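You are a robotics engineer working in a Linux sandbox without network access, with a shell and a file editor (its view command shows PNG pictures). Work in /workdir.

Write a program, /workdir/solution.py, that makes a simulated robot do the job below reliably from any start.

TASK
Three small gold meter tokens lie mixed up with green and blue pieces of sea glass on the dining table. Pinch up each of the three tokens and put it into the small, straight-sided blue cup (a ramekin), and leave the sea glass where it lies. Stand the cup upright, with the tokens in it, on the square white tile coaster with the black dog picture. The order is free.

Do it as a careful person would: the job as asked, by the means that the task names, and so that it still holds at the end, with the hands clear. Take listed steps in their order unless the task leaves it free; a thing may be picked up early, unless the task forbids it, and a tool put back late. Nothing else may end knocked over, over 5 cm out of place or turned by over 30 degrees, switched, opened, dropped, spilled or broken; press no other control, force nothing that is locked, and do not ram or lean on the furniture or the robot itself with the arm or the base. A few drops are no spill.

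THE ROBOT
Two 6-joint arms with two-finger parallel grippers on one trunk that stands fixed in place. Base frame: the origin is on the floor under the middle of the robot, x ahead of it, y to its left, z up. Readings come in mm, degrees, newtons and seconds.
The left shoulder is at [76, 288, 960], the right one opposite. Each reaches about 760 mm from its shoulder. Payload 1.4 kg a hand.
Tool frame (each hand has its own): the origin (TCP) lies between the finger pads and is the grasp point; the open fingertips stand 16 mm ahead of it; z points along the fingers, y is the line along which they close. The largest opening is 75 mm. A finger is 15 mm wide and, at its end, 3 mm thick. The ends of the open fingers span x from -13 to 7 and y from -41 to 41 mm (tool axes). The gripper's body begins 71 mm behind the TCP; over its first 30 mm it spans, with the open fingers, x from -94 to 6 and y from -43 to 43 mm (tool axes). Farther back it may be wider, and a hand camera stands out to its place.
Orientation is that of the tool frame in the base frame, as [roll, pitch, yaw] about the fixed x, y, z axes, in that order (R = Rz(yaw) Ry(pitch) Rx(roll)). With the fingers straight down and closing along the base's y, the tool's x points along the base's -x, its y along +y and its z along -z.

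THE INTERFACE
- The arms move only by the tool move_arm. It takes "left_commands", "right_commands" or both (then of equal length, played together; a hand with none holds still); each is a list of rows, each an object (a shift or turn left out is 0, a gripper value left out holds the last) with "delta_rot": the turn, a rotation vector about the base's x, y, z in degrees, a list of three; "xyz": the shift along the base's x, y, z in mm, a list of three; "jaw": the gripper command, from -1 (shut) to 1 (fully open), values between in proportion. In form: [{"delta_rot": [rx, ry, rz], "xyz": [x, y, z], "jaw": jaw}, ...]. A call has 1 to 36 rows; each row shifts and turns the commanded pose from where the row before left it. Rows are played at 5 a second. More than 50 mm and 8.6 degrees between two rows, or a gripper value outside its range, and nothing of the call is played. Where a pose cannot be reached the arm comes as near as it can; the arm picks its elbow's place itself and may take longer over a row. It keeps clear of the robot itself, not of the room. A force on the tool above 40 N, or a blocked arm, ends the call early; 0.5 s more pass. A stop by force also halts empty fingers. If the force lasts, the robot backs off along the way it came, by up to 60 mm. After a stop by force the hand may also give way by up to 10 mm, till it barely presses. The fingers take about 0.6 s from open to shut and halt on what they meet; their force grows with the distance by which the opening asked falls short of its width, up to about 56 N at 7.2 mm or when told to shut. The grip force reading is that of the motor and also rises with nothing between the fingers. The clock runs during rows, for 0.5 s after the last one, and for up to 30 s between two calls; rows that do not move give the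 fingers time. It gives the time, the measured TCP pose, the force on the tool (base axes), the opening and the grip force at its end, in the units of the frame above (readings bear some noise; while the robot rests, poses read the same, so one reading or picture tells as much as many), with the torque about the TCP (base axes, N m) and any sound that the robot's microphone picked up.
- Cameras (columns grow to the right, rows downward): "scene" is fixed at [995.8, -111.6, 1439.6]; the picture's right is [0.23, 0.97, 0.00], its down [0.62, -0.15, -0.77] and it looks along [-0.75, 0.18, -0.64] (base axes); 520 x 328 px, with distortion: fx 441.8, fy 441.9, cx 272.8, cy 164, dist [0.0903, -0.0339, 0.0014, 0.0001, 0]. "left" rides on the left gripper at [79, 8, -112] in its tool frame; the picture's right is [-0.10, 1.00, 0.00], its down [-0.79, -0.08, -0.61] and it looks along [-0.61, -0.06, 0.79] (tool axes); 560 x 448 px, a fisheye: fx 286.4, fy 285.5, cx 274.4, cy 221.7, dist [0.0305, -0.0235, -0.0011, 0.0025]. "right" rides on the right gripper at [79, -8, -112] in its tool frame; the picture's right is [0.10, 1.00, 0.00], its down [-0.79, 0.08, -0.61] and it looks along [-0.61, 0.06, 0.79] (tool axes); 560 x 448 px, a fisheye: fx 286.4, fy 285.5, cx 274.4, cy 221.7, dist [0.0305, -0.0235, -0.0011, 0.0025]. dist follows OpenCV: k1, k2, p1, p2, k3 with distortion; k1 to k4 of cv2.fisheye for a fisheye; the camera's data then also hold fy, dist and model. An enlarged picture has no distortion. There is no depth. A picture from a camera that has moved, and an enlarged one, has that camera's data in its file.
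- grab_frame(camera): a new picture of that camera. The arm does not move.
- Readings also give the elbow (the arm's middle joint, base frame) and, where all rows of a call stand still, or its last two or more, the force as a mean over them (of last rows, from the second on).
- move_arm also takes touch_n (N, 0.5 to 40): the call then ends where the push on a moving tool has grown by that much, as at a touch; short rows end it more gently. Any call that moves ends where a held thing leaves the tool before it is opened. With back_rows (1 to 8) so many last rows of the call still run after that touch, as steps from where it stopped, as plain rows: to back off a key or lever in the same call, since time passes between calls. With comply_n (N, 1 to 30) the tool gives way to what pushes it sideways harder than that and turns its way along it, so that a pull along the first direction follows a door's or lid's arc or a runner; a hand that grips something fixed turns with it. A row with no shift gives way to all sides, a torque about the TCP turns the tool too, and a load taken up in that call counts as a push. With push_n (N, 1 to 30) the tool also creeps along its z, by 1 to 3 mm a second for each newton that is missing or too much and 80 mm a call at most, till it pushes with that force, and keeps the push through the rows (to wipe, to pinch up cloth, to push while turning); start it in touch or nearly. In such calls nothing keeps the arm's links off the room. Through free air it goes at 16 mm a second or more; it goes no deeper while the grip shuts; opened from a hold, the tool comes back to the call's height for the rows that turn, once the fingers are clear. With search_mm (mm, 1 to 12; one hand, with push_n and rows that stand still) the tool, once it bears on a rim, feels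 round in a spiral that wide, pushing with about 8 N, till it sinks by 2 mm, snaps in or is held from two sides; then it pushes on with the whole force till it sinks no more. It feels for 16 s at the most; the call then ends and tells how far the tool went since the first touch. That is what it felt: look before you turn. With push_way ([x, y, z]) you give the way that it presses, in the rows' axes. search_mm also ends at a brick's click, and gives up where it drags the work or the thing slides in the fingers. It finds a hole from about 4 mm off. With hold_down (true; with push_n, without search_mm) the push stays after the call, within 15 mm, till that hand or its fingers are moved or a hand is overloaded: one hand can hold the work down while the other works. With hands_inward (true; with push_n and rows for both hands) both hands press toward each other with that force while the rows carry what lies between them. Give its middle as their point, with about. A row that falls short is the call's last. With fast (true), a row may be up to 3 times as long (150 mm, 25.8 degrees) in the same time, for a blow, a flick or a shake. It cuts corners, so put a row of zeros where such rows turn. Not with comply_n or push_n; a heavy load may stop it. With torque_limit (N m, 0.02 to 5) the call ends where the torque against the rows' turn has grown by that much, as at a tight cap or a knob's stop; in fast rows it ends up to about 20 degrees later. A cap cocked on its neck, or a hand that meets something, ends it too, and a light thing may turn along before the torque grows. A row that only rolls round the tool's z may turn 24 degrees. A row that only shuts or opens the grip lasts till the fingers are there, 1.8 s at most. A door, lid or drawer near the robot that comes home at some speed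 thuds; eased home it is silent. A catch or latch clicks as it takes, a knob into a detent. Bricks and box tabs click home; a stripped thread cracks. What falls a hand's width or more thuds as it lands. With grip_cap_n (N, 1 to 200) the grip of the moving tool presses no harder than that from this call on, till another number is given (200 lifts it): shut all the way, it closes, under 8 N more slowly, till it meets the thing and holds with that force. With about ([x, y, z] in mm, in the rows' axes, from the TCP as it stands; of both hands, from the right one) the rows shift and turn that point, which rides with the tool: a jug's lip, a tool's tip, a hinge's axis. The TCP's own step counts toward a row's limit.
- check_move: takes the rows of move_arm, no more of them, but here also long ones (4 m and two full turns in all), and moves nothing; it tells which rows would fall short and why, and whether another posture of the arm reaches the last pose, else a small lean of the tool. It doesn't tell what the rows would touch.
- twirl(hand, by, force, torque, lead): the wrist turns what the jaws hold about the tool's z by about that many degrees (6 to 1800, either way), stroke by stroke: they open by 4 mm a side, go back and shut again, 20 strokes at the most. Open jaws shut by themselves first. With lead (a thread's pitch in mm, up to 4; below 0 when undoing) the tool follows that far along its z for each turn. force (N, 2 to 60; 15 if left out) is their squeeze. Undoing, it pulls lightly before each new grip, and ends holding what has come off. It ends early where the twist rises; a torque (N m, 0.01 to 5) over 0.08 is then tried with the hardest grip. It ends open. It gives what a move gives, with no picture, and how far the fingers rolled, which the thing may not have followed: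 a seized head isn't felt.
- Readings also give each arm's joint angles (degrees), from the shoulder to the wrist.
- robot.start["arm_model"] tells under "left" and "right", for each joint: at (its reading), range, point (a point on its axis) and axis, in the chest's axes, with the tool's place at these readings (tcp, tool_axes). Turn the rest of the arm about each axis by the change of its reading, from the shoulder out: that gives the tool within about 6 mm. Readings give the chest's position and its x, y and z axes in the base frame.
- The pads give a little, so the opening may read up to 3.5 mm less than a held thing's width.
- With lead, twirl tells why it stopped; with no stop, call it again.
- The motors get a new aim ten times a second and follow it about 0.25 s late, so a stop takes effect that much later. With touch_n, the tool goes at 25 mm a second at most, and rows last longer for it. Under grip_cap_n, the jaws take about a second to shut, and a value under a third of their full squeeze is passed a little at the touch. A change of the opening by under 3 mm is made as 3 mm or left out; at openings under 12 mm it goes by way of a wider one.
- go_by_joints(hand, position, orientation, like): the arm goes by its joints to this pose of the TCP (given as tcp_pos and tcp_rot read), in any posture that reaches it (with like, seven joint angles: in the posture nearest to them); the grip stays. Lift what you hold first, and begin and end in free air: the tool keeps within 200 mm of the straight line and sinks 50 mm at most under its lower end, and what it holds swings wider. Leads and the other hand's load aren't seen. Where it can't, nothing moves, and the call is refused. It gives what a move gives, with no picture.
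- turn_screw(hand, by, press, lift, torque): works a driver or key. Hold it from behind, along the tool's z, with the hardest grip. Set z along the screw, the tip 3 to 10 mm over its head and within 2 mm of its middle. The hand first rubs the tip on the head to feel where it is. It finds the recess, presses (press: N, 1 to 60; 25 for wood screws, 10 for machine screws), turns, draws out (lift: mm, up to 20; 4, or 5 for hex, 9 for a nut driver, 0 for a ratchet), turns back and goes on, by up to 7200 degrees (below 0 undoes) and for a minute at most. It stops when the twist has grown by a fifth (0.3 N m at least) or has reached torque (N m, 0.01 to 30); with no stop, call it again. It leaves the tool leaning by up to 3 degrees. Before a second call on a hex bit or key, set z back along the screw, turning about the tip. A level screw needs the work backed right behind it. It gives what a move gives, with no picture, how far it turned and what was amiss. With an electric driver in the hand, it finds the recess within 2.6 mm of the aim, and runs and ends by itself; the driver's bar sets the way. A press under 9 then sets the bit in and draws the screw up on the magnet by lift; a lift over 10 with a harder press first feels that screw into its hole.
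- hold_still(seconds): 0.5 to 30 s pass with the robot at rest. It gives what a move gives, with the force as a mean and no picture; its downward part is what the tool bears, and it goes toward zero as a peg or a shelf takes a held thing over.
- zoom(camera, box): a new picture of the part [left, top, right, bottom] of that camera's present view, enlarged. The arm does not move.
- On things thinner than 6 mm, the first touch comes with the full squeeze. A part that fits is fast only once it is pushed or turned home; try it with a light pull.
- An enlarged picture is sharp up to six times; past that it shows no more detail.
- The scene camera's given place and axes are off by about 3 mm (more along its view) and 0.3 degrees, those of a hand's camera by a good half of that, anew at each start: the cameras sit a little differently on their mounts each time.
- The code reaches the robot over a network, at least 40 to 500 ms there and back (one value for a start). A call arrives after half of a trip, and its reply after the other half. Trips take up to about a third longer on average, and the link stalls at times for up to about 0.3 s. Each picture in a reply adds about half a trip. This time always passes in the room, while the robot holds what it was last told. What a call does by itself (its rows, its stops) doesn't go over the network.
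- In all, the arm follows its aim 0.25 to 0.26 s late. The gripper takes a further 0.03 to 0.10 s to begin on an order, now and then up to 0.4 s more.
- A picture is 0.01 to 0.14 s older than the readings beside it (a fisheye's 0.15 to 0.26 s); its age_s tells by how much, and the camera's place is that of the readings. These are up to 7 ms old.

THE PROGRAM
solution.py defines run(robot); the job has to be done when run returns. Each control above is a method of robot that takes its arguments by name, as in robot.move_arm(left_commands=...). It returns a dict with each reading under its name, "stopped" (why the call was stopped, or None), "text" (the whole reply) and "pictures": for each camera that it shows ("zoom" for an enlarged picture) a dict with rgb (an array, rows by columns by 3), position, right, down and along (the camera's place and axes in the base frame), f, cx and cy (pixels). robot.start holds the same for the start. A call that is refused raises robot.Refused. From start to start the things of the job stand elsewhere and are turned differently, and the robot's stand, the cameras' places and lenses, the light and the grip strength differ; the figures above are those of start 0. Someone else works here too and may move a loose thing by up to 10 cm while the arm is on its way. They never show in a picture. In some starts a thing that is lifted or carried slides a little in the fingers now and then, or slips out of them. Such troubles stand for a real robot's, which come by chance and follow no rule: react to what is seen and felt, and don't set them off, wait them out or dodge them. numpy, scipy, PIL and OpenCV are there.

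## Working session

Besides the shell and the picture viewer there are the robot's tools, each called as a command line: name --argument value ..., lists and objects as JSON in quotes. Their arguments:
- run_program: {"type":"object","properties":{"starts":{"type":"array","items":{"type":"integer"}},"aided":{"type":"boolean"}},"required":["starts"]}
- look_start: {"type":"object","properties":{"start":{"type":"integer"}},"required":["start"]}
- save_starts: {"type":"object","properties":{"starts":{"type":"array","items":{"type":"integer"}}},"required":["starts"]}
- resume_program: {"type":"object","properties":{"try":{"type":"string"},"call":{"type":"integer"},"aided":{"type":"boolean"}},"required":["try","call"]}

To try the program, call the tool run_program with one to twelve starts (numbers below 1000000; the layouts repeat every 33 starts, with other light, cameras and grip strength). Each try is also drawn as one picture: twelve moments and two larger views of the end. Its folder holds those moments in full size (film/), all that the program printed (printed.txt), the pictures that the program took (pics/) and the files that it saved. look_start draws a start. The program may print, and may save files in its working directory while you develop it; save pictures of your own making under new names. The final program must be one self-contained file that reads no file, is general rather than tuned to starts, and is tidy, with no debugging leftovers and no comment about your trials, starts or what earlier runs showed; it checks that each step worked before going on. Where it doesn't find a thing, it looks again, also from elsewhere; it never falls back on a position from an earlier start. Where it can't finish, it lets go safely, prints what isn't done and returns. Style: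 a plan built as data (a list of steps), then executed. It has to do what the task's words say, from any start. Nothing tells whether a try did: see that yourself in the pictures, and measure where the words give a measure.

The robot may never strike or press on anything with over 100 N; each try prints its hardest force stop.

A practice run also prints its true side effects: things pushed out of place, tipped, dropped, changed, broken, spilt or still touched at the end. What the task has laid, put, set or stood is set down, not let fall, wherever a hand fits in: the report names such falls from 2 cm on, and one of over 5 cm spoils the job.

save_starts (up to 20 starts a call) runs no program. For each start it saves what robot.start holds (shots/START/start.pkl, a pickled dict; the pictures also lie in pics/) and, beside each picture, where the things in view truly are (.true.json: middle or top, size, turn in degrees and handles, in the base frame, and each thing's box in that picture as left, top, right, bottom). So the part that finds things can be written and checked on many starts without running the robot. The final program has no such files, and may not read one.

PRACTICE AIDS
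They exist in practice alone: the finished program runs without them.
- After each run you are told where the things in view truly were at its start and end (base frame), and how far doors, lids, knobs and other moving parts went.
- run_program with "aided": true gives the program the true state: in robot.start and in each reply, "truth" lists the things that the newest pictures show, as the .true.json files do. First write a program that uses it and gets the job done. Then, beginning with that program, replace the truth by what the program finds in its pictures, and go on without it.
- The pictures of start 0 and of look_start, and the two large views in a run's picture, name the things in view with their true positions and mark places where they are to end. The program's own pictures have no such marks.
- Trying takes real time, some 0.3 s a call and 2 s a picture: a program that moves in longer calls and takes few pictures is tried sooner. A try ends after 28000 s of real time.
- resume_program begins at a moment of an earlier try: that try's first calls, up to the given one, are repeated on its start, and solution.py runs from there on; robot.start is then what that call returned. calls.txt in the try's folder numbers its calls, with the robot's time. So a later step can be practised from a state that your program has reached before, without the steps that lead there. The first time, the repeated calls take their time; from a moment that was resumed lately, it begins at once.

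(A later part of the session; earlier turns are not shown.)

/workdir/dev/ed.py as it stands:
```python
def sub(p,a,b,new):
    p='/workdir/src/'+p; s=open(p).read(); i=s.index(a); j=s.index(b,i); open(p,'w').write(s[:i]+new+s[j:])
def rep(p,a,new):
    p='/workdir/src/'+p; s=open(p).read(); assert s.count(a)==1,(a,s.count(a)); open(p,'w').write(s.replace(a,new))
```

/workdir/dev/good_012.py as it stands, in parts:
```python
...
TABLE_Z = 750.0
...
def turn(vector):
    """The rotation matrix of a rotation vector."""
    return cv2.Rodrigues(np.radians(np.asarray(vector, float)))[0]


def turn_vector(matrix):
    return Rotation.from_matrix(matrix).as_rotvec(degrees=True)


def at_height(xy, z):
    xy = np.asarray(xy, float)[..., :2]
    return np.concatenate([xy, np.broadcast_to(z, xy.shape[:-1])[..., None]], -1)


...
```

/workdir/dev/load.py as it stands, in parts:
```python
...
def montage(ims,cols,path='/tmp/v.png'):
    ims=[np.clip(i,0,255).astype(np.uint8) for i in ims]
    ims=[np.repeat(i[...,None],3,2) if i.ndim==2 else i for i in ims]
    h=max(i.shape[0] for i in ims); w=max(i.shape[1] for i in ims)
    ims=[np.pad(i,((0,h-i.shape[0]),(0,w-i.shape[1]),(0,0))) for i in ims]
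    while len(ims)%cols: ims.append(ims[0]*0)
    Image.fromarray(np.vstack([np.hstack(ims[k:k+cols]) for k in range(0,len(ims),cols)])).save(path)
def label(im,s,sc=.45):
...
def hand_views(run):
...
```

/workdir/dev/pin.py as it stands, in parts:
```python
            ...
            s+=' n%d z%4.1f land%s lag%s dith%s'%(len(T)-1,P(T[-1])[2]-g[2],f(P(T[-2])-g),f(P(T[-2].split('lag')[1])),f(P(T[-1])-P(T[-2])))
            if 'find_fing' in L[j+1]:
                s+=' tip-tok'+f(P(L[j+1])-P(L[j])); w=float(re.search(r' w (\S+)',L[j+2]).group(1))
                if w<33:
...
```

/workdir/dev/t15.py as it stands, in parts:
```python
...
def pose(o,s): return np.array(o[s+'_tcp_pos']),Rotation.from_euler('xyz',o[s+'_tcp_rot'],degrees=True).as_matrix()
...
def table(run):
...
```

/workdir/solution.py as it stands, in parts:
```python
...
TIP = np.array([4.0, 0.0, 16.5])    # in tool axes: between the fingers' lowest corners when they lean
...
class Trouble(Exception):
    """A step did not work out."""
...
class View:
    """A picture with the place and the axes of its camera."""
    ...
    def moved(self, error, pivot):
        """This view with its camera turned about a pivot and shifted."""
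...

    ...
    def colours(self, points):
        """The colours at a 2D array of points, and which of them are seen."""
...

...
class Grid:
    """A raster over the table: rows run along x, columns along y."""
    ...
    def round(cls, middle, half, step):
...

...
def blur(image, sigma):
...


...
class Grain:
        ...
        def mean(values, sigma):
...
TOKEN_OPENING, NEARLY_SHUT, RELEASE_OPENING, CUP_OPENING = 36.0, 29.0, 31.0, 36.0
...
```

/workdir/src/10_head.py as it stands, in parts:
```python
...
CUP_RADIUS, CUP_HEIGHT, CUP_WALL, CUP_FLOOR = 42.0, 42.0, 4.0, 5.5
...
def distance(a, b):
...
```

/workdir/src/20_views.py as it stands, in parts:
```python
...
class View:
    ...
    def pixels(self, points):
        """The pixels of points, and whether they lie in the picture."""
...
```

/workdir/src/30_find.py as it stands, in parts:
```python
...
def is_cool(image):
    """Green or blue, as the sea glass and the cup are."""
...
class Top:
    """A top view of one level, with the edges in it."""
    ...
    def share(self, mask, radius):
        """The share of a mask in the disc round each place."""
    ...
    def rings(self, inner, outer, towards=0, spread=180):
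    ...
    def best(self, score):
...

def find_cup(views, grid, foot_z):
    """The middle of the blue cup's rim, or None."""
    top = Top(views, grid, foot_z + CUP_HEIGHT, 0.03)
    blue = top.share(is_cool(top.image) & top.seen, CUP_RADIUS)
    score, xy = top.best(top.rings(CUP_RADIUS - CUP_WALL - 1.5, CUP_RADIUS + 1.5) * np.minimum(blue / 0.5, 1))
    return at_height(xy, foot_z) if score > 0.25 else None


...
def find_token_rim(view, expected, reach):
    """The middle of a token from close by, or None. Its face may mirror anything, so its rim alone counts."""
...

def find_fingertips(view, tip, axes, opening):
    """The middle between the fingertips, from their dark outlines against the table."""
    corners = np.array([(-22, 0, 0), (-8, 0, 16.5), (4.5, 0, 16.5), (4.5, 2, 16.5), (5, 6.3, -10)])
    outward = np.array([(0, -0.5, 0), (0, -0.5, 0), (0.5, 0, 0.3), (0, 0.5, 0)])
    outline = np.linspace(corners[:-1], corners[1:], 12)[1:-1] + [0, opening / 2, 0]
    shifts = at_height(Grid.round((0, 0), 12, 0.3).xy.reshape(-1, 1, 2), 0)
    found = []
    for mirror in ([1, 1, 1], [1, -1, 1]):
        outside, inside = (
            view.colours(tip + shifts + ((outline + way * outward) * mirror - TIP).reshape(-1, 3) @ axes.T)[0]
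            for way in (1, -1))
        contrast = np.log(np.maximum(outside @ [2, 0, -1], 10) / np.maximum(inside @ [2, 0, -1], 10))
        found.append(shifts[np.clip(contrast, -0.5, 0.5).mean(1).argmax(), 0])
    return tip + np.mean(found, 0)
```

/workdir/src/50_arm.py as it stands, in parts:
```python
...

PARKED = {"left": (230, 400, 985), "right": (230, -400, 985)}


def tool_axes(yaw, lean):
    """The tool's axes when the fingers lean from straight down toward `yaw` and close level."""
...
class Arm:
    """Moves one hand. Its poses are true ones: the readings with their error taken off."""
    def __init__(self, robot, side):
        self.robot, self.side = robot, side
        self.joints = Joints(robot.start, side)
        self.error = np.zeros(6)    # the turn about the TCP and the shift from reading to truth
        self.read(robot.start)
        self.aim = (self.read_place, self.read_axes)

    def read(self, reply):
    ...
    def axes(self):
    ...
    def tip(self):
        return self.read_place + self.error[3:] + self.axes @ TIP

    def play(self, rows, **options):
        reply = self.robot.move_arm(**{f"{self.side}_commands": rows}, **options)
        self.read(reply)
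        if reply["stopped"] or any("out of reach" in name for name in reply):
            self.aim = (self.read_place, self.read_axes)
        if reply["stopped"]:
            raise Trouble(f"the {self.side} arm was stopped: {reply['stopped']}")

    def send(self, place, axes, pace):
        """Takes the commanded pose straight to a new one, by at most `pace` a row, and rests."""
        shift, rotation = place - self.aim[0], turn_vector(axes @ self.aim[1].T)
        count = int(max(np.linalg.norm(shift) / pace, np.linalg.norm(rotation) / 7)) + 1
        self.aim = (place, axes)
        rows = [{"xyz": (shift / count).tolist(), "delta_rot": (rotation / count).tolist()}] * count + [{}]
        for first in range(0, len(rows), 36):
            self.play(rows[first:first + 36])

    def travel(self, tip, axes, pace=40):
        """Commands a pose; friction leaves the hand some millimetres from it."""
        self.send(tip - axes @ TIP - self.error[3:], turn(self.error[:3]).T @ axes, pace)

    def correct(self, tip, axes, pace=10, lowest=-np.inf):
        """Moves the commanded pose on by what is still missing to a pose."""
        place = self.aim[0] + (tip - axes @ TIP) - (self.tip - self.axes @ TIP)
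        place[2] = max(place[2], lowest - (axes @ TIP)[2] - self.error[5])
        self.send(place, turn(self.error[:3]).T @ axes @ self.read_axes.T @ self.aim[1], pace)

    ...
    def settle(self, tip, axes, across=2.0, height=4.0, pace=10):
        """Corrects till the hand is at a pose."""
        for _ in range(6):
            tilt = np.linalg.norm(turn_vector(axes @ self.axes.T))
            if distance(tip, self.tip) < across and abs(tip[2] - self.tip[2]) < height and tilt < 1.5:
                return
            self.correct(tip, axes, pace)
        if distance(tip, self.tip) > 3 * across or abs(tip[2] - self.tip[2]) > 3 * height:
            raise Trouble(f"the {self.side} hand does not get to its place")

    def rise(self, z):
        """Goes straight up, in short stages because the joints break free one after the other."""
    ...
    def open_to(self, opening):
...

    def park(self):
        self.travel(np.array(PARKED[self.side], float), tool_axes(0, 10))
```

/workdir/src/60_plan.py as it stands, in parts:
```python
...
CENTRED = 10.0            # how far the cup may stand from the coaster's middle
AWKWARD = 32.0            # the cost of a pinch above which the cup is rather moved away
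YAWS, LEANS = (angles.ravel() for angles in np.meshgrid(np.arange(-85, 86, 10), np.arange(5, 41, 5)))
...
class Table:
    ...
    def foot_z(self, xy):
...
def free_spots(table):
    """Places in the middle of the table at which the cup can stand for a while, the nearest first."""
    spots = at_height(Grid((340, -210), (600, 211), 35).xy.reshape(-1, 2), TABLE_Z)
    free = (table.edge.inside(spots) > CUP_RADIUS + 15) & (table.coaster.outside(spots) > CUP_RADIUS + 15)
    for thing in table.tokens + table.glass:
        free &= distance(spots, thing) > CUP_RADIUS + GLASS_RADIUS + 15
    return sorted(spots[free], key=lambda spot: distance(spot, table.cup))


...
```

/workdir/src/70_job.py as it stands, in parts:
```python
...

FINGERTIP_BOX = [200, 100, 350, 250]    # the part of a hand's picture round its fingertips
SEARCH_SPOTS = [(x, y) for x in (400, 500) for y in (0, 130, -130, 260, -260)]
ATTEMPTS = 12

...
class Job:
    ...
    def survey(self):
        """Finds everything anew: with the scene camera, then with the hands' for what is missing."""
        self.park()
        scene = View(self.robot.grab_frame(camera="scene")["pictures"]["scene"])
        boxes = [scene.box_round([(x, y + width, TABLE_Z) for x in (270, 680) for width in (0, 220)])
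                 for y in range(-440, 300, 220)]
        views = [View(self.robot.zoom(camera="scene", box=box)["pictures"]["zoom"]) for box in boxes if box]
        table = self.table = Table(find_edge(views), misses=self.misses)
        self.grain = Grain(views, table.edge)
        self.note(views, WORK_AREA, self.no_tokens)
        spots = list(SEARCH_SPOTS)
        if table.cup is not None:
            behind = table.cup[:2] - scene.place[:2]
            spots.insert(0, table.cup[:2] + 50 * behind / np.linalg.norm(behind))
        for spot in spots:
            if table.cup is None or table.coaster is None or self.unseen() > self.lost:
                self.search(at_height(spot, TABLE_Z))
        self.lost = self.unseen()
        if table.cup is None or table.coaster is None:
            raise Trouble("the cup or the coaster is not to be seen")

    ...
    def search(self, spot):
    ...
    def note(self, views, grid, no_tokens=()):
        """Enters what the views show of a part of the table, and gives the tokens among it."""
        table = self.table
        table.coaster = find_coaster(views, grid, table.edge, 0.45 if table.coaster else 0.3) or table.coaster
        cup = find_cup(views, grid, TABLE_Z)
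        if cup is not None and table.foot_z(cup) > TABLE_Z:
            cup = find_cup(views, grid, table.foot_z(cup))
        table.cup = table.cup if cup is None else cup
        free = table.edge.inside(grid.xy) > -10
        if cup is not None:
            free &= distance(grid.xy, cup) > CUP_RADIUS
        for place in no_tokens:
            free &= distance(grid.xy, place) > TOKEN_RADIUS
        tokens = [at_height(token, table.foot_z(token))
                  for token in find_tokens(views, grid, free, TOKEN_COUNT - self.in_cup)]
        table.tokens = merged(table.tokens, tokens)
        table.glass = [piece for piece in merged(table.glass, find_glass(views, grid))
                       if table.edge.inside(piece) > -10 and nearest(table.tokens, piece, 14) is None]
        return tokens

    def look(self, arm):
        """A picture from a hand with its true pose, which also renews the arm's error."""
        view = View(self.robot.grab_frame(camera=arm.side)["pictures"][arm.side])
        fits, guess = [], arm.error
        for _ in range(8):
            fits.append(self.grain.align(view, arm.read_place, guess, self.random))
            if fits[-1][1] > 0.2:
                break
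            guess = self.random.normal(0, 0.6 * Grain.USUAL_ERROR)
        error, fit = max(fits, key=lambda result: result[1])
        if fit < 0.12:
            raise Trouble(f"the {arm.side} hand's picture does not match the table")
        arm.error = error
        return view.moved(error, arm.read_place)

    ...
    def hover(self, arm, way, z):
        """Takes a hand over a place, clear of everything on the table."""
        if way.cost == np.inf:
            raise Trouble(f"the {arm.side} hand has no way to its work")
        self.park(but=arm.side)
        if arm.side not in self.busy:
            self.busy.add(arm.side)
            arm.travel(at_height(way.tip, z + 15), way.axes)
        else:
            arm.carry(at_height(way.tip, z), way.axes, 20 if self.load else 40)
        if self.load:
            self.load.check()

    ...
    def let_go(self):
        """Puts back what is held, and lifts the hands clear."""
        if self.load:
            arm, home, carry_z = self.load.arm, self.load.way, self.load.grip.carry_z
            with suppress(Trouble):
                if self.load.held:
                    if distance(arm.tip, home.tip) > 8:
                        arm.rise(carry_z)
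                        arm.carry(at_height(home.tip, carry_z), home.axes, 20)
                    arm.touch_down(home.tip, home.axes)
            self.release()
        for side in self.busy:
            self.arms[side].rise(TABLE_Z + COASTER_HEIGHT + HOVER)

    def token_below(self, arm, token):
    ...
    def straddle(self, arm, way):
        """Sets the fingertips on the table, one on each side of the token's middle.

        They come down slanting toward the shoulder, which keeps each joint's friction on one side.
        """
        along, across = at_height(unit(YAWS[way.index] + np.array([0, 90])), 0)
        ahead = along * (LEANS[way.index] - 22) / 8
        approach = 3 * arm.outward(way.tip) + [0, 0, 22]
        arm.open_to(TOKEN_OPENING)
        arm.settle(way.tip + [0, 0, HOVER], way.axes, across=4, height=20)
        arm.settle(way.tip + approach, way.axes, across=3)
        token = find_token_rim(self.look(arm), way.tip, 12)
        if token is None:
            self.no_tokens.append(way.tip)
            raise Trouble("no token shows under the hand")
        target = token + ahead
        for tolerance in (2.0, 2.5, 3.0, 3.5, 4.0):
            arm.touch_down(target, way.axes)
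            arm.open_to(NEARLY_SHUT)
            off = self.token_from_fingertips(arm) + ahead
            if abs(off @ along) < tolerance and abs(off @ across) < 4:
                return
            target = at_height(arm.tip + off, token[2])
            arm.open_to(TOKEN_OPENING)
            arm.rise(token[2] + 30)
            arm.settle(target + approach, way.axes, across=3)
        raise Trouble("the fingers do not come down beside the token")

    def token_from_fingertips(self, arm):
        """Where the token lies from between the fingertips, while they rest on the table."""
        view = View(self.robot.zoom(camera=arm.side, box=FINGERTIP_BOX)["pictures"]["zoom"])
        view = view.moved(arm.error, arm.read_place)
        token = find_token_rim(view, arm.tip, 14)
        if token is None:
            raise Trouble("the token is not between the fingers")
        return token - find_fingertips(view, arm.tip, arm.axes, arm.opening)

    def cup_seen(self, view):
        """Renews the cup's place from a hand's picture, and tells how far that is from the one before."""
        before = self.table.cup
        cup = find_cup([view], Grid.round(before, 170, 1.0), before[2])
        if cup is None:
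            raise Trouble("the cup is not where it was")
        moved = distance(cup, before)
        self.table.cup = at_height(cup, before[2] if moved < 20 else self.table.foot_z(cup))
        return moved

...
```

View /tmp/v.png

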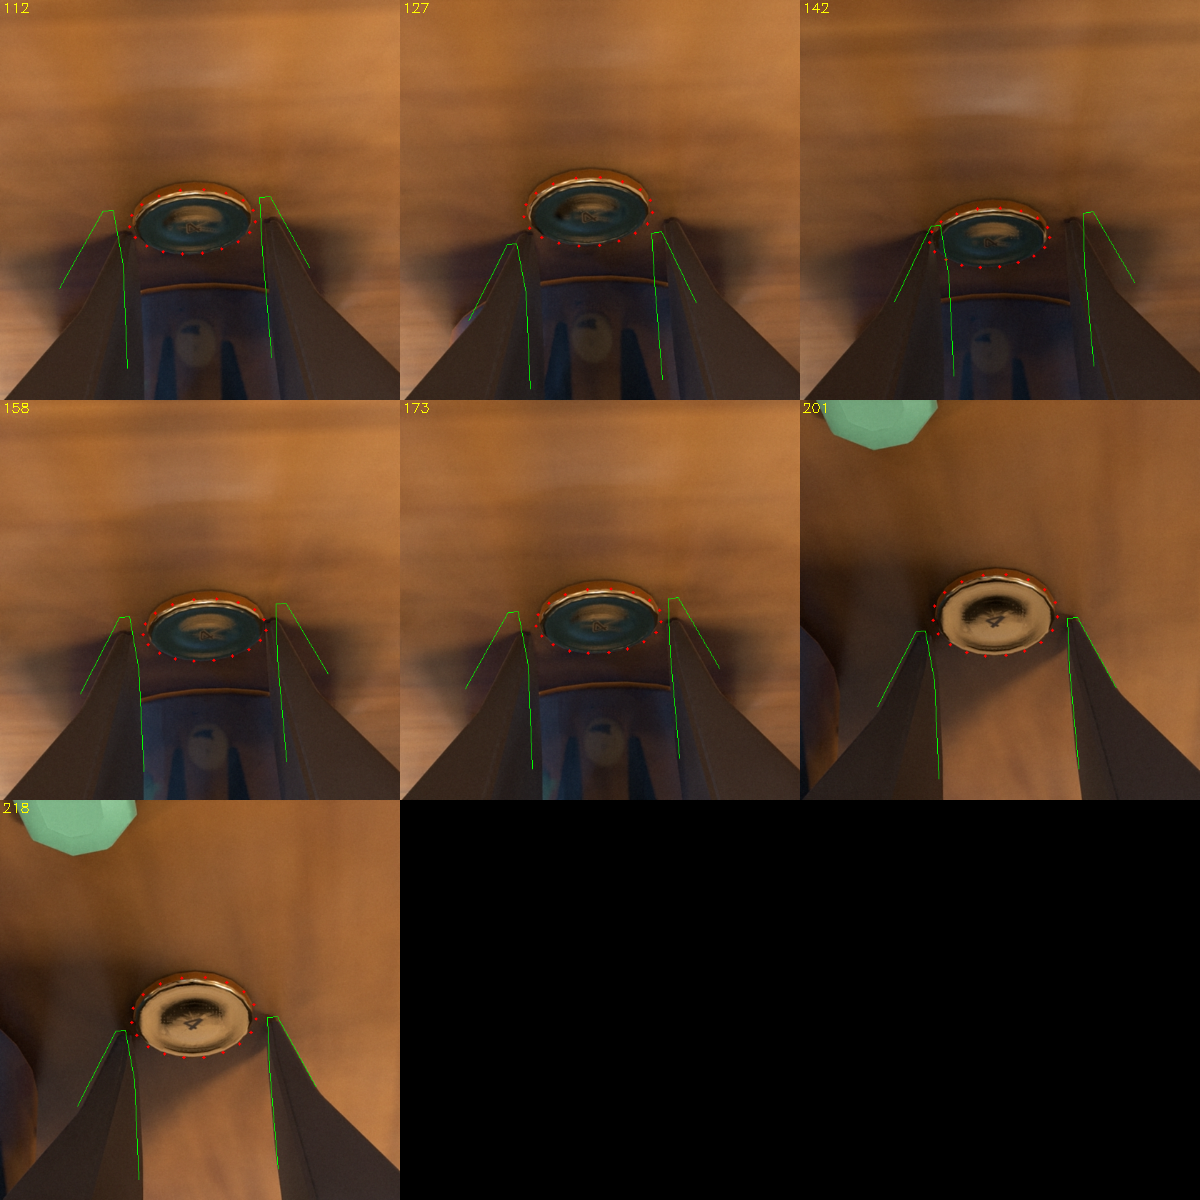

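```bash
cd /workdir; cat > dev/moved.py <<'EOF'
# largest jump of the cup / coaster between sightings, and tokens against the layout
import sys,glob,re,json,numpy as np
P=lambda l:[np.array(eval(x))[:2] for x in re.findall(r'\[.*?\]',l)]
for d in sorted(sum([glob.glob('/workdir/runs/%s*'%a) for a in sys.argv[1:]],[])):
    s=int(d.split('start')[-1]); T={}
    for f in glob.glob(f'/workdir/shots/{s%33}/pics/*.true.json'):
        j=json.load(open(f)); j=j if isinstance(j,list) else j['things']
        for t in j: T.setdefault(t['name'],set()).add(tuple(t['centre'][:2]))
    L=open(d+'/notes.txt').read().split('\n'); c=0;k=0;t=0; held=False
    for l in L:
        if '== stand_cup' in l: held=True
        if 'find_cup [' in l and not held: c=max(c,np.linalg.norm(P(l)[0]-list(T['ramekin'])[0]))
        if 'find_coaster co' in l: k=max(k,np.linalg.norm(P(l)[0]-list(T['tile coaster'])[0]))
        if '== pinch' in l: t=max(t,min(np.linalg.norm(P(l)[0]-x) for x in T['meter token']))
    print('%d:c%.0f,k%.0f,t%.0f'%(s,c,k,t),end='  ')
EOF
python dev/moved.py 007 011 012
python - <<'EOF'
exec(open('/workdir/dev/ed.py').read())
s=open('/workdir/src/30_find.py').read(); i=s.index('def find_fingertips')
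open('/workdir/src/30_find.py','w').write(s[:i]+'''def find_fingertips(view, behind, tip, axes, opening):
    """How far the fingertips are off their expected place. `behind` shows the same with the fingers wide open."""
    corners = np.array([(-22, 0, 0), (-8, 0, 16.5), (4.5, 0, 16.5), (4.5, 2, 16.5), (5, 6.3, -10)])
    outward = np.array([(0, -0.5, 0), (0, -0.5, 0), (0.5, 0, 0.3), (0, 0.5, 0)])
    outline = np.linspace(corners[:-1], corners[1:], 12)[1:-1] + [0, opening / 2, 0]
    shifts = Grid.round((0, 0), 7, 0.2).xy.reshape(-1, 1, 2) @ view.axes.T[:2]
    covered = copy(view)
    covered.rgb = np.minimum(np.abs(blur(np.log((view.rgb + 8) / (behind.rgb + 8)), 1)).max(-1), 0.3)
    found = []
    for mirror in ([1, 1, 1], [1, -1, 1]):
        outside, inside = (
            covered.colours(tip + shifts + ((outline + way * outward) * mirror - TIP).reshape(-1, 3) @ axes.T)[0]
            for way in (1, -1))
        found.append(shifts[(inside - outside).mean(1).argmax(), 0])
    return np.mean(found, 0)
''')
rep('50_arm.py','''        self.read(robot.start)
''','''        self.own_tip = TIP          # where its own camera sees the tip, in tool axes
        self.read(robot.start)
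''')
rep('50_arm.py','self.error[3:] + self.axes @ TIP','self.error[3:] + self.axes @ self.own_tip')
rep('50_arm.py','self.send(tip - axes @ TIP - self.error[3:]','self.send(tip - axes @ self.own_tip - self.error[3:]')
rep('50_arm.py','''        place = self.aim[0] + (tip - axes @ TIP) - (self.tip - self.axes @ TIP)
        place[2] = max(place[2], lowest - (axes @ TIP)[2] - self.error[5])''','''        place = self.aim[0] + tip - self.tip - (axes - self.axes) @ self.own_tip
        place[2] = max(place[2], lowest - (axes @ self.own_tip)[2] - self.error[5])''')
rep('50_arm.py','''    def park(self):
        self.travel(np.array(PARKED[self.side], float), tool_axes(0, 10))''','''    def park(self):
        self.travel(np.array(PARKED[self.side], float), tool_axes(0, 10))

    def close_up(self):
        """An enlarged picture of what is round the fingertips."""
        view = View(self.robot.zoom(camera=self.side, box=FINGERTIP_BOX)["pictures"]["zoom"])
        return view.moved(self.error, self.read_place)

    def calibrate(self):
        """Finds the fingertips in the hand's camera, which never sits quite true on its mount."""
        self.open_to(75)
        behind = self.close_up()
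        self.open_to(NEARLY_SHUT)
        self.own_tip = self.own_tip + find_fingertips(self.close_up(), behind, self.tip, self.axes, self.opening) @ self.axes''')
rep('50_arm.py','''"right": (230, -400, 985)}
''','''"right": (230, -400, 985)}
FINGERTIP_BOX = [200, 100, 350, 250]    # the part of a hand's picture round its fingertips
''')
rep('70_job.py','''FINGERTIP_BOX = [200, 100, 350, 250]    # the part of a hand's picture round its fingertips
''','')
rep('70_job.py','token = find_token_rim(self.look(arm), way.tip, 12)','token = find_token_rim(self.picture(arm).moved(arm.error, arm.read_place), way.tip, 12)')
rep('70_job.py','''    def look(self, arm):
        """A picture from a hand with its true pose, which also renews the arm's error."""
        view = View(self.robot.grab_frame(camera=arm.side)["pictures"][arm.side])
''','''    def picture(self, arm):
        return View(self.robot.grab_frame(camera=arm.side)["pictures"][arm.side])

    def look(self, arm):
        """A picture from a hand with its true pose, which also renews the arm's error."""
        view = self.picture(arm)
''')
sub('70_job.py','    def token_from_fingertips','    def cup_seen','')
rep('70_job.py','''            off = self.token_from_fingertips(arm) + ahead
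''','''            seen = find_token_rim(arm.close_up(), arm.tip, 14)
            if seen is None:
                raise Trouble("the token is not between the fingers")
            off = seen + ahead - arm.tip
''')
EOF
cat > dev/exp6.py <<'EOF'

def run(robot):
    import pickle
    job=Job(robot); job.park(); out={}
    for s,arm in job.arms.items():
        arm.open_to(75); b=arm.close_up(); arm.open_to(NEARLY_SHUT); v=arm.close_up()
        out[s]=(v.lens,b.lens,arm.tip,arm.axes,arm.opening)
    pickle.dump(out,open('cal.pkl','wb'))
EOF
cat src/*.py dev/exp6.py > solution.py
```

```text
11:c6,k6,t4  12:c7,k8,t16  16:c8,k6,t78  2:c6,k7,t24  23:c16,k12,t10  30:c9,k6,t8  12:c7,k8,t5  16:c9,k5,t6  2:c6,k6,t6  30:c48,k6,t9  100:c4,k6,t4  102:c7,k7,t7  103:c4,k3,t4  104:c6,k5,t4  105:c8,k9,t8  106:c6,k6,t6  107:c11,k12,t10  108:c3,k4,t4  109:c13,k17,t9  110:c9,k10,t9  112:c11,k11,t6  113:c55,k2,t2  
```

run_program --starts '[110,107,105,2]'

```text
start 110: the program ran to its end; ended at 10 s after 10 calls; force stops 0; side effects: none; picture: runs/013_start110/film.png
truly, at the start (base frame, mm): meter token middle [506.0, 14.0, 751.0], turned 89.0 degrees; ramekin middle [559.0, 88.0, 771.0], turned -85.0 degrees; meter token middle [558.0, 159.0, 751.0], turned 34.0 degrees; meter token middle [540.0, 211.0, 751.0], turned -77.0 degrees; tile coaster middle [536.0, -207.0, 754.0], turned 45.0 degrees; sea glass middle [499.0, 160.0, 754.0], turned -180.0 degrees
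truly, at the end (base frame, mm): meter token middle [506.0, 14.0, 751.0], turned 89.0 degrees; ramekin middle [559.0, 88.0, 771.0], turned -85.0 degrees; meter token middle [558.0, 159.0, 751.0], turned 34.0 degrees; meter token middle [540.0, 211.0, 751.0], turned -77.0 degrees; tile coaster middle [536.0, -207.0, 754.0], turned 45.0 degrees; sea glass middle [499.0, 160.0, 754.0], turned -180.0 degrees

start 107: the program ran to its end; ended at 13 s after 10 calls; force stops 0; side effects: none; picture: runs/013_start107/film.png
truly, at the start (base frame, mm): meter token middle [385.0, -154.0, 751.0], turned -83.0 degrees; ramekin middle [463.0, 1.0, 771.0], turned -98.0 degrees; meter token middle [469.0, 141.0, 751.0], turned 135.0 degrees; meter token middle [438.0, 102.0, 751.0], turned -106.0 degrees; tile coaster middle [465.0, -132.0, 754.0], turned 175.0 degrees; sea glass middle [399.0, 160.0, 754.0], turned 180.0 degrees; sea glass middle [541.0, 110.0, 754.0], turned 180.0 degrees; sea glass middle [571.0, -30.0, 754.0], turned 180.0 degrees
truly, at the end (base frame, mm): meter token middle [385.0, -154.0, 751.0], turned -83.0 degrees; ramekin middle [463.0, 1.0, 771.0], turned -98.0 degrees; meter token middle [469.0, 141.0, 751.0], turned 135.0 degrees; meter token middle [438.0, 102.0, 751.0], turned -106.0 degrees; tile coaster middle [465.0, -132.0, 754.0], turned 175.0 degrees; sea glass middle [399.0, 160.0, 754.0], turned 180.0 degrees

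start 105: the program ran to its end; ended at 10 s after 10 calls; force stops 0; side effects: none; picture: runs/013_start105/film.png
truly, at the start (base frame, mm): meter token middle [458.0, -184.0, 751.0], turned 49.0 degrees; ramekin middle [468.0, -37.0, 771.0], turned -43.0 degrees; meter token middle [423.0, -136.0, 751.0], turned 37.0 degrees; meter token middle [577.0, 155.0, 751.0], turned -16.0 degrees; tile coaster middle [443.0, -288.0, 754.0], turned 178.0 degrees; sea glass middle [449.0, 110.0, 754.0], turned 180.0 degrees; sea glass middle [591.0, 60.0, 754.0], turned 180.0 degrees; sea glass middle [621.0, -80.0, 754.0], turned 180.0 degrees
truly, at the end (base frame, mm): meter token middle [458.0, -184.0, 751.0], turned 49.0 degrees; ramekin middle [468.0, -37.0, 771.0], turned -43.0 degrees; meter token middle [423.0, -136.0, 751.0], turned 37.0 degrees; meter token middle [577.0, 155.0, 751.0], turned -16.0 degrees; tile coaster middle [443.0, -288.0, 754.0], turned 178.0 degrees; sea glass middle [449.0, 110.0, 754.0], turned 180.0 degrees

start 2: the program ran to its end; ended at 11 s after 10 calls; force stops 0; side effects: none; picture: runs/013_start2/film.png
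truly, at the start (base frame, mm): meter token middle [314.0, -62.0, 751.0], turned 127.0 degrees; ramekin middle [390.0, -47.0, 771.0], turned 119.0 degrees; meter token middle [320.0, -15.0, 751.0], turned 177.0 degrees; meter token middle [497.0, -16.0, 751.0], turned 94.0 degrees; tile coaster middle [371.0, -289.0, 754.0], turned 15.0 degrees; sea glass middle [349.0, 110.0, 754.0], turned 180.0 degrees; sea glass middle [491.0, 60.0, 754.0], turned 180.0 degrees; sea glass middle [521.0, -80.0, 754.0], turned 180.0 degrees; candle lid middle [700.0, -200.0, 852.0], turned 180.0 degrees; jar candle middle [700.0, -200.0, 800.0], turned 180.0 degrees
truly, at the end (base frame, mm): meter token middle [314.0, -62.0, 751.0], turned 127.0 degrees; ramekin middle [390.0, -47.0, 771.0], turned 119.0 degrees; meter token middle [320.0, -15.0, 751.0], turned 177.0 degrees; meter token middle [497.0, -16.0, 751.0], turned 94.0 degrees; tile coaster middle [371.0, -289.0, 754.0], turned 15.0 degrees; sea glass middle [349.0, 110.0, 754.0], turned 180.0 degrees; remote control battery flap middle [602.0, 450.0, 768.0], turned to -0.0 degrees (shut 0.0, open 125.0)
truly, parts that move: remote control battery flap turns from 0 (shut) to 125 (open) degrees: -0 at the start, -0 to -0 on the way, -0 at the end
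```

```bash
cd /workdir; cat > dev/t18.py <<'EOF'
exec(open('/workdir/dev/load.py').read())
ims=[]
for run in sorted(glob.glob('runs/013_*')):
    for s,(v,b,tip,ax,w) in pickle.load(open(run+'/cal.pkl','rb')).items():
        v,b=View(v),View(b); off=find_fingertips(v,b,tip,ax,w); print(run,s,off@ax,w)
        im=np.ascontiguousarray(np.clip(v.rgb,0,255).astype(np.uint8))
        for m in(1,-1):
            c=np.array([(-22, 0, 0), (-8, 0, 16.5), (4.5, 0, 16.5), (4.5, 2, 16.5), (5, 6.3, -10)])+[0,w/2,0]
            cv2.polylines(im,[v.pixels(tip+off+(c*[1,m,1]-TIP)@ax.T)[0].astype(np.int32)],False,(0,255,0),1)
        ims.append(label(cv2.resize(im,(330,330),interpolation=cv2.INTER_AREA),run[9:]+s))
print(v.rgb.shape); montage(ims,4)
EOF
python dev/t18.py; grep -h '==\|find_cup' runs/012_start113/notes.txt runs/011_start30/notes.txt | cut -c1-60 | paste - - - | expand -t 45
```

```text
runs/013_start105 left [ 1.5 -0.5  1.1] 29.4
runs/013_start105 right [ 1.9 -0.9  1.5] 29.4
runs/013_start107 left [1.1 0.5 0.9] 29.2
runs/013_start107 right [-0.8  0.1 -0.6] 28.5
runs/013_start110 left [ 0.9 -0.3  0.7] 29.4
runs/013_start110 right [-0.1 -0.7  0. ] 28.6
runs/013_start2 left [-0.1 -2.2 -0.2] 29.5
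runs/013_start2 right [ 3.  -0.6  2.4] 29.5
(560, 560, 3)
0 == let_go                                  0 == survey                                  7    find_cup [515.0, 2.0, 750.0]
7 == pinch_token left [422.0, -17.0, 750.0]  9    find_cup [513.0, 3.0, 750.0]            42 == lay_token_in_cup left None
44    find_cup [514.0, 3.0, 750.0]           56    find_cup [514.0, 2.0, 750.0]           56 == pinch_token left [503.0, 161.0, 750.0]
58    find_cup None                          77 == lay_token_in_cup left None             79    find_cup [513.0, 3.0, 750.0]
91    find_cup [513.0, 3.0, 750.0]           91 == pinch_token left [511.0, 197.0, 750.0] 93    find_cup [487.0, 48.0, 750.0]
113 == lay_token_in_cup left None            115    find_cup [514.0, 3.0, 750.0]          117    find_cup [513.0, 3.0, 750.0]
129    find_cup [513.0, 2.0, 750.0]          129 == grip_cup right [496.0, -211.0, 758.0] 132    find_cup [514.0, 2.0, 750.0]
144 == stand_cup right [496.0, -211.0, 758.0]                                             163    find_cup [494.0, -214.0, 758.0]       163 == let_go
163 == survey                                169    find_cup [492.0, -223.0, 750.0]       169    find_cup [493.0, -214.0, 758.0]
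169 == let_go                                0 == let_go                                  0 == survey
7    find_cup [558.0, 25.0, 750.0]           7 == pinch_token left [468.0, 83.0, 750.0]   9    find_cup [557.0, 25.0, 750.0]
41 == lay_token_in_cup left None             43    find_cup [556.0, 25.0, 750.0]          56    find_cup [556.0, 25.0, 750.0]
56 == pinch_token left [552.0, 218.0, 750.0] 58    find_cup [540.0, 67.0, 750.0]          92 == lay_token_in_cup left None
94    find_cup [556.0, 24.0, 750.0]          96    find_cup [556.0, 25.0, 750.0]          108    find_cup [556.0, 25.0, 750.0]
108 == pinch_token right [492.0, -7.0, 750.0]                                             111    find_cup [557.0, 24.0, 750.0]         133 == lay_token_in_cup right None
135    find_cup [557.0, 24.0, 750.0]         149    find_cup [556.0, 25.0, 750.0]         149 == grip_cup right [520.0, -192.0, 758.0]
151    find_cup [556.0, 24.0, 750.0]         163 == stand_cup right [520.0, -192.0, 758.0]                                             178    find_cup [519.0, -193.0, 758.0]
178 == let_go                                178 == survey                                184    find_cup [513.0, -194.0, 750.0]
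184    find_cup [520.0, -193.0, 758.0]       184 == let_go                                
```

View /tmp/v.png

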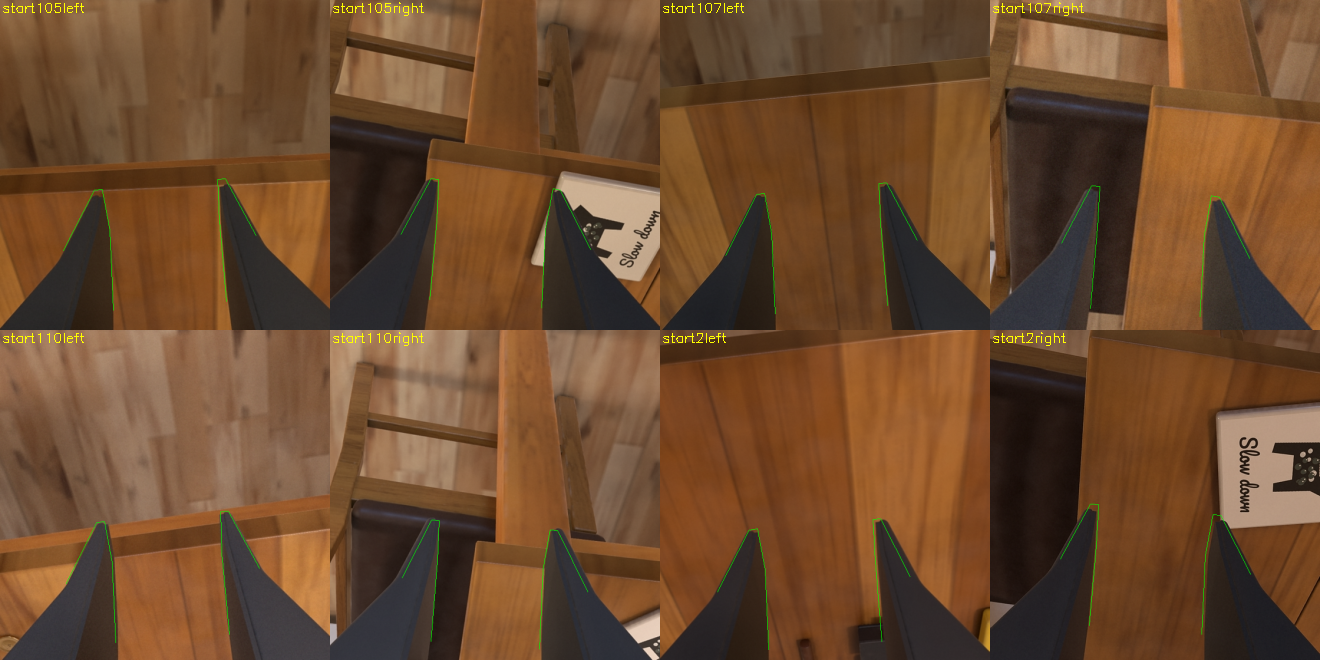

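```bash
cd /workdir; cat > dev/t19.py <<'EOF'
exec(open('/workdir/dev/load.py').read())
import re,sys
from multiprocessing import Pool
P=lambda l:np.array(eval(re.search(r'\[.*?\]',l).group()))
def one(run):
    log,H=hand_views(run); L=open(run+'/notes.txt').read().split('\n'); out=[]; cur=''; cup=None; seen=set()
    for l in L:
        if '== ' in l: cur=l.split()[2]
        if '== stand_cup' in l: cup=P(l)
        if 'find_cup' in l:
            i=int(l.split()[0])
            if i not in H:
                if '[' in l: cup=P(l)
                continue
            if i in seen: continue
            seen.add(i); v=H[i]
            top=Top([v],Grid.round(v.tip,170,1.),cup[2]+CUP_HEIGHT,0.03)
            blue=top.share(is_cool(top.image)&top.seen,CUP_RADIUS)
            s,xy=top.best(top.rings(CUP_RADIUS-CUP_WALL-1.5,CUP_RADIUS+1.5)*np.minimum(blue/0.5,1))
            out.append((cur,s,distance(xy,cup),run[9:],i))
    return out
with Pool(2) as p: R=sum(p.map(one,sorted(glob.glob('runs/011_*')+glob.glob('runs/012_*'))),[])
for k in sorted({r[0] for r in R}):
    g=sorted(r[1] for r in R if r[0]==k and r[2]<12); b=sorted((r[1] for r in R if r[0]==k and r[2]>=12),reverse=True)
    print(k,'good',len(g),' '.join('%.2f'%x for x in g[:8]),'med %.2f'%np.median(g),'| bad',' '.join('%.2f'%x for x in b[:8]))
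EOF
python dev/t19.py
```

```text
grip_cup good 16 0.61 0.71 0.71 0.73 0.74 0.75 0.76 0.76 med 0.76 | bad 
lay_token_in_cup good 97 0.47 0.52 0.53 0.54 0.55 0.56 0.58 0.58 med 0.68 | bad 
pinch_token good 41 0.20 0.23 0.23 0.30 0.35 0.39 0.39 0.43 med 0.63 | bad 0.28 0.27 0.27 0.24 0.22 0.08 0.08 0.06
search good 9 0.20 0.24 0.59 0.66 0.68 0.78 0.80 0.81 med 0.68 | bad 0.03 0.01 0.00 0.00
stand_cup good 16 0.61 0.70 0.72 0.72 0.72 0.73 0.73 0.74 med 0.74 | bad 
```

```bash
cd /workdir; python - <<'EOF'
exec(open('/workdir/dev/ed.py').read())
rep('30_find.py','def find_cup(views, grid, foot_z):','def find_cup(views, grid, foot_z, least=0.35):')
rep('30_find.py','return at_height(xy, foot_z) if score > 0.25 else None','return at_height(xy, foot_z) if score > least else None')
rep('70_job.py','''        cup = find_cup(views, grid, TABLE_Z)
        if cup is not None and table.foot_z(cup) > TABLE_Z:
            cup = find_cup(views, grid, table.foot_z(cup))
''','''        least = 0.25 if table.cup is None else 0.4
        cup = find_cup(views, grid, TABLE_Z, least)
        if cup is not None and table.foot_z(cup) > TABLE_Z:
            cup = find_cup(views, grid, table.foot_z(cup), least)
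''')
sub('50_arm.py','    def play(','    def travel(','''    def play(self, rows, **options):
        """Plays rows, and keeps track of the commanded pose."""
        reply = self.robot.move_arm(**{f"{self.side}_commands": rows}, **options)
        self.read(reply)
        for row in rows:
            self.aim = (self.aim[0] + row.get("xyz", 0), turn(row.get("delta_rot", (0, 0, 0))) @ self.aim[1])
        if reply["stopped"] or any("out of reach" in name for name in reply):
            self.aim = (self.read_place, self.read_axes)
        if reply["stopped"]:
            raise Trouble(f"the {self.side} arm was {reply['stopped']}")

    def send(self, place, axes, pace):
        """Takes the commanded pose straight to a new one, by at most `pace` a row, and rests."""
        shift, rotation = place - self.aim[0], turn_vector(axes @ self.aim[1].T)
        count = int(max(np.linalg.norm(shift) / pace, np.linalg.norm(rotation) / 7)) + 1
        rows = [{"xyz": (shift / count).tolist(), "delta_rot": (rotation / count).tolist()}] * count + [{}]
        for first in range(0, len(rows), 36):
            self.play(rows[first:first + 36])

''')
rep('50_arm.py','''            self.correct(tip, axes, pace)
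        if distance''','''            self.correct(tip, axes, pace)
            if np.linalg.norm(self.aim[0] - self.read_place) > 28:
                break
        if distance''')
rep('50_arm.py','"""Corrects till the hand is at a pose."""','"""Corrects till the hand is at a pose, unless something holds it back."""')
rep('50_arm.py','''        self.own_tip = TIP          # where its own camera sees the tip, in tool axes
''','''        self.own_tip = TIP          # where its own camera sees the tip, in tool axes
        self.calibrated = False
''')
rep('50_arm.py','''        self.own_tip = self.own_tip + find_fingertips(self.close_up(), behind, self.tip, self.axes, self.opening) @ self.axes''','''        self.own_tip = TIP + find_fingertips(self.close_up(), behind, self.tip, self.axes, self.opening) @ self.axes
        self.calibrated = True''')
rep('50_arm.py','''    def close_up(self):''','''    def picture(self):
        return View(self.robot.grab_frame(camera=self.side)["pictures"][self.side])

    def close_up(self):''')
rep('70_job.py','''    def picture(self, arm):
        return View(self.robot.grab_frame(camera=arm.side)["pictures"][arm.side])

''','')
rep('70_job.py','view = self.picture(arm)\n','view = arm.picture()\n')
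rep('70_job.py','self.picture(arm).moved(','arm.picture().moved(')
rep('70_job.py','''        if fit < 0.12:
            raise Trouble(f"the {arm.side} hand's picture does not match the table")
        arm.error = error
        return view.moved(error, arm.read_place)''','''        if fit > 0.12:
            arm.error = error
        return view.moved(arm.error, arm.read_place)''')
rep('70_job.py','''        if arm.side not in self.busy:
            self.busy.add(arm.side)
''','''        if not arm.calibrated:
            arm.calibrate()
        if arm.side not in self.busy:
            self.busy.add(arm.side)
''')
rep('70_job.py','''SEARCH_SPOTS = [(x, y) for x in (400, 500) for y in (0, 130, -130, 260, -260)]
''','''SEARCH_SPOTS = [(x, y) for y in (0, 130, -130, 260, -260) for x in (340, 440, 540)]
''')
rep('70_job.py','spots = list(SEARCH_SPOTS)','spots = [spot for spot in SEARCH_SPOTS if 0 < table.edge.inside(spot) < WORK_DEPTH]')
rep('60_plan.py','''AWKWARD = 32.0 ''','''WORK_DEPTH = 200.0        # how far in from the table's edge the hands may search or put the cup aside
AWKWARD = 32.0 ''')
rep('60_plan.py','''    free = (table.edge.inside(spots) > CUP_RADIUS + 15) & (table.coaster.outside(spots) > CUP_RADIUS + 15)
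''','''    depth = table.edge.inside(spots)
    free = (depth > CUP_RADIUS + 15) & (depth < WORK_DEPTH) & (table.coaster.outside(spots) > CUP_RADIUS + 15)
''')
rep('70_job.py','''        for side in self.busy:
            self.arms[side].rise(''','''        for side in self.busy:
            with suppress(Trouble):
                self.arms[side].rise(''')
p='/workdir/dev/pin.py'; s=open(p).read()
s=s.replace("if 'find_fing' in L[j+1]:","if 'rim [' in L[j]:").replace("f(P(L[j+1])-P(L[j]))","f(P(T[-1])-P(L[j]))").replace("L[j+2]","L[j+1]"); open(p,'w').write(s)
EOF
sh dev/build.sh; python - <<'EOF'
import glob,re,numpy as np
m=[]
for f in glob.glob('/workdir/runs/012_*/notes.txt'):
    cur=''
    for l in open(f):
        if ' > ' in l: cur=l.split()[2]
        if ' tip ' in l and cur=='settle': m.append(np.linalg.norm(eval(re.search(r'lag (\[.*?\])',l).group(1))))
print(np.sort(m)[-8:].round(1))
EOF
```

```text
1192 solution.py
[11.2 11.7 11.9 12.  12.1 13.8 14.9 15. ]
```

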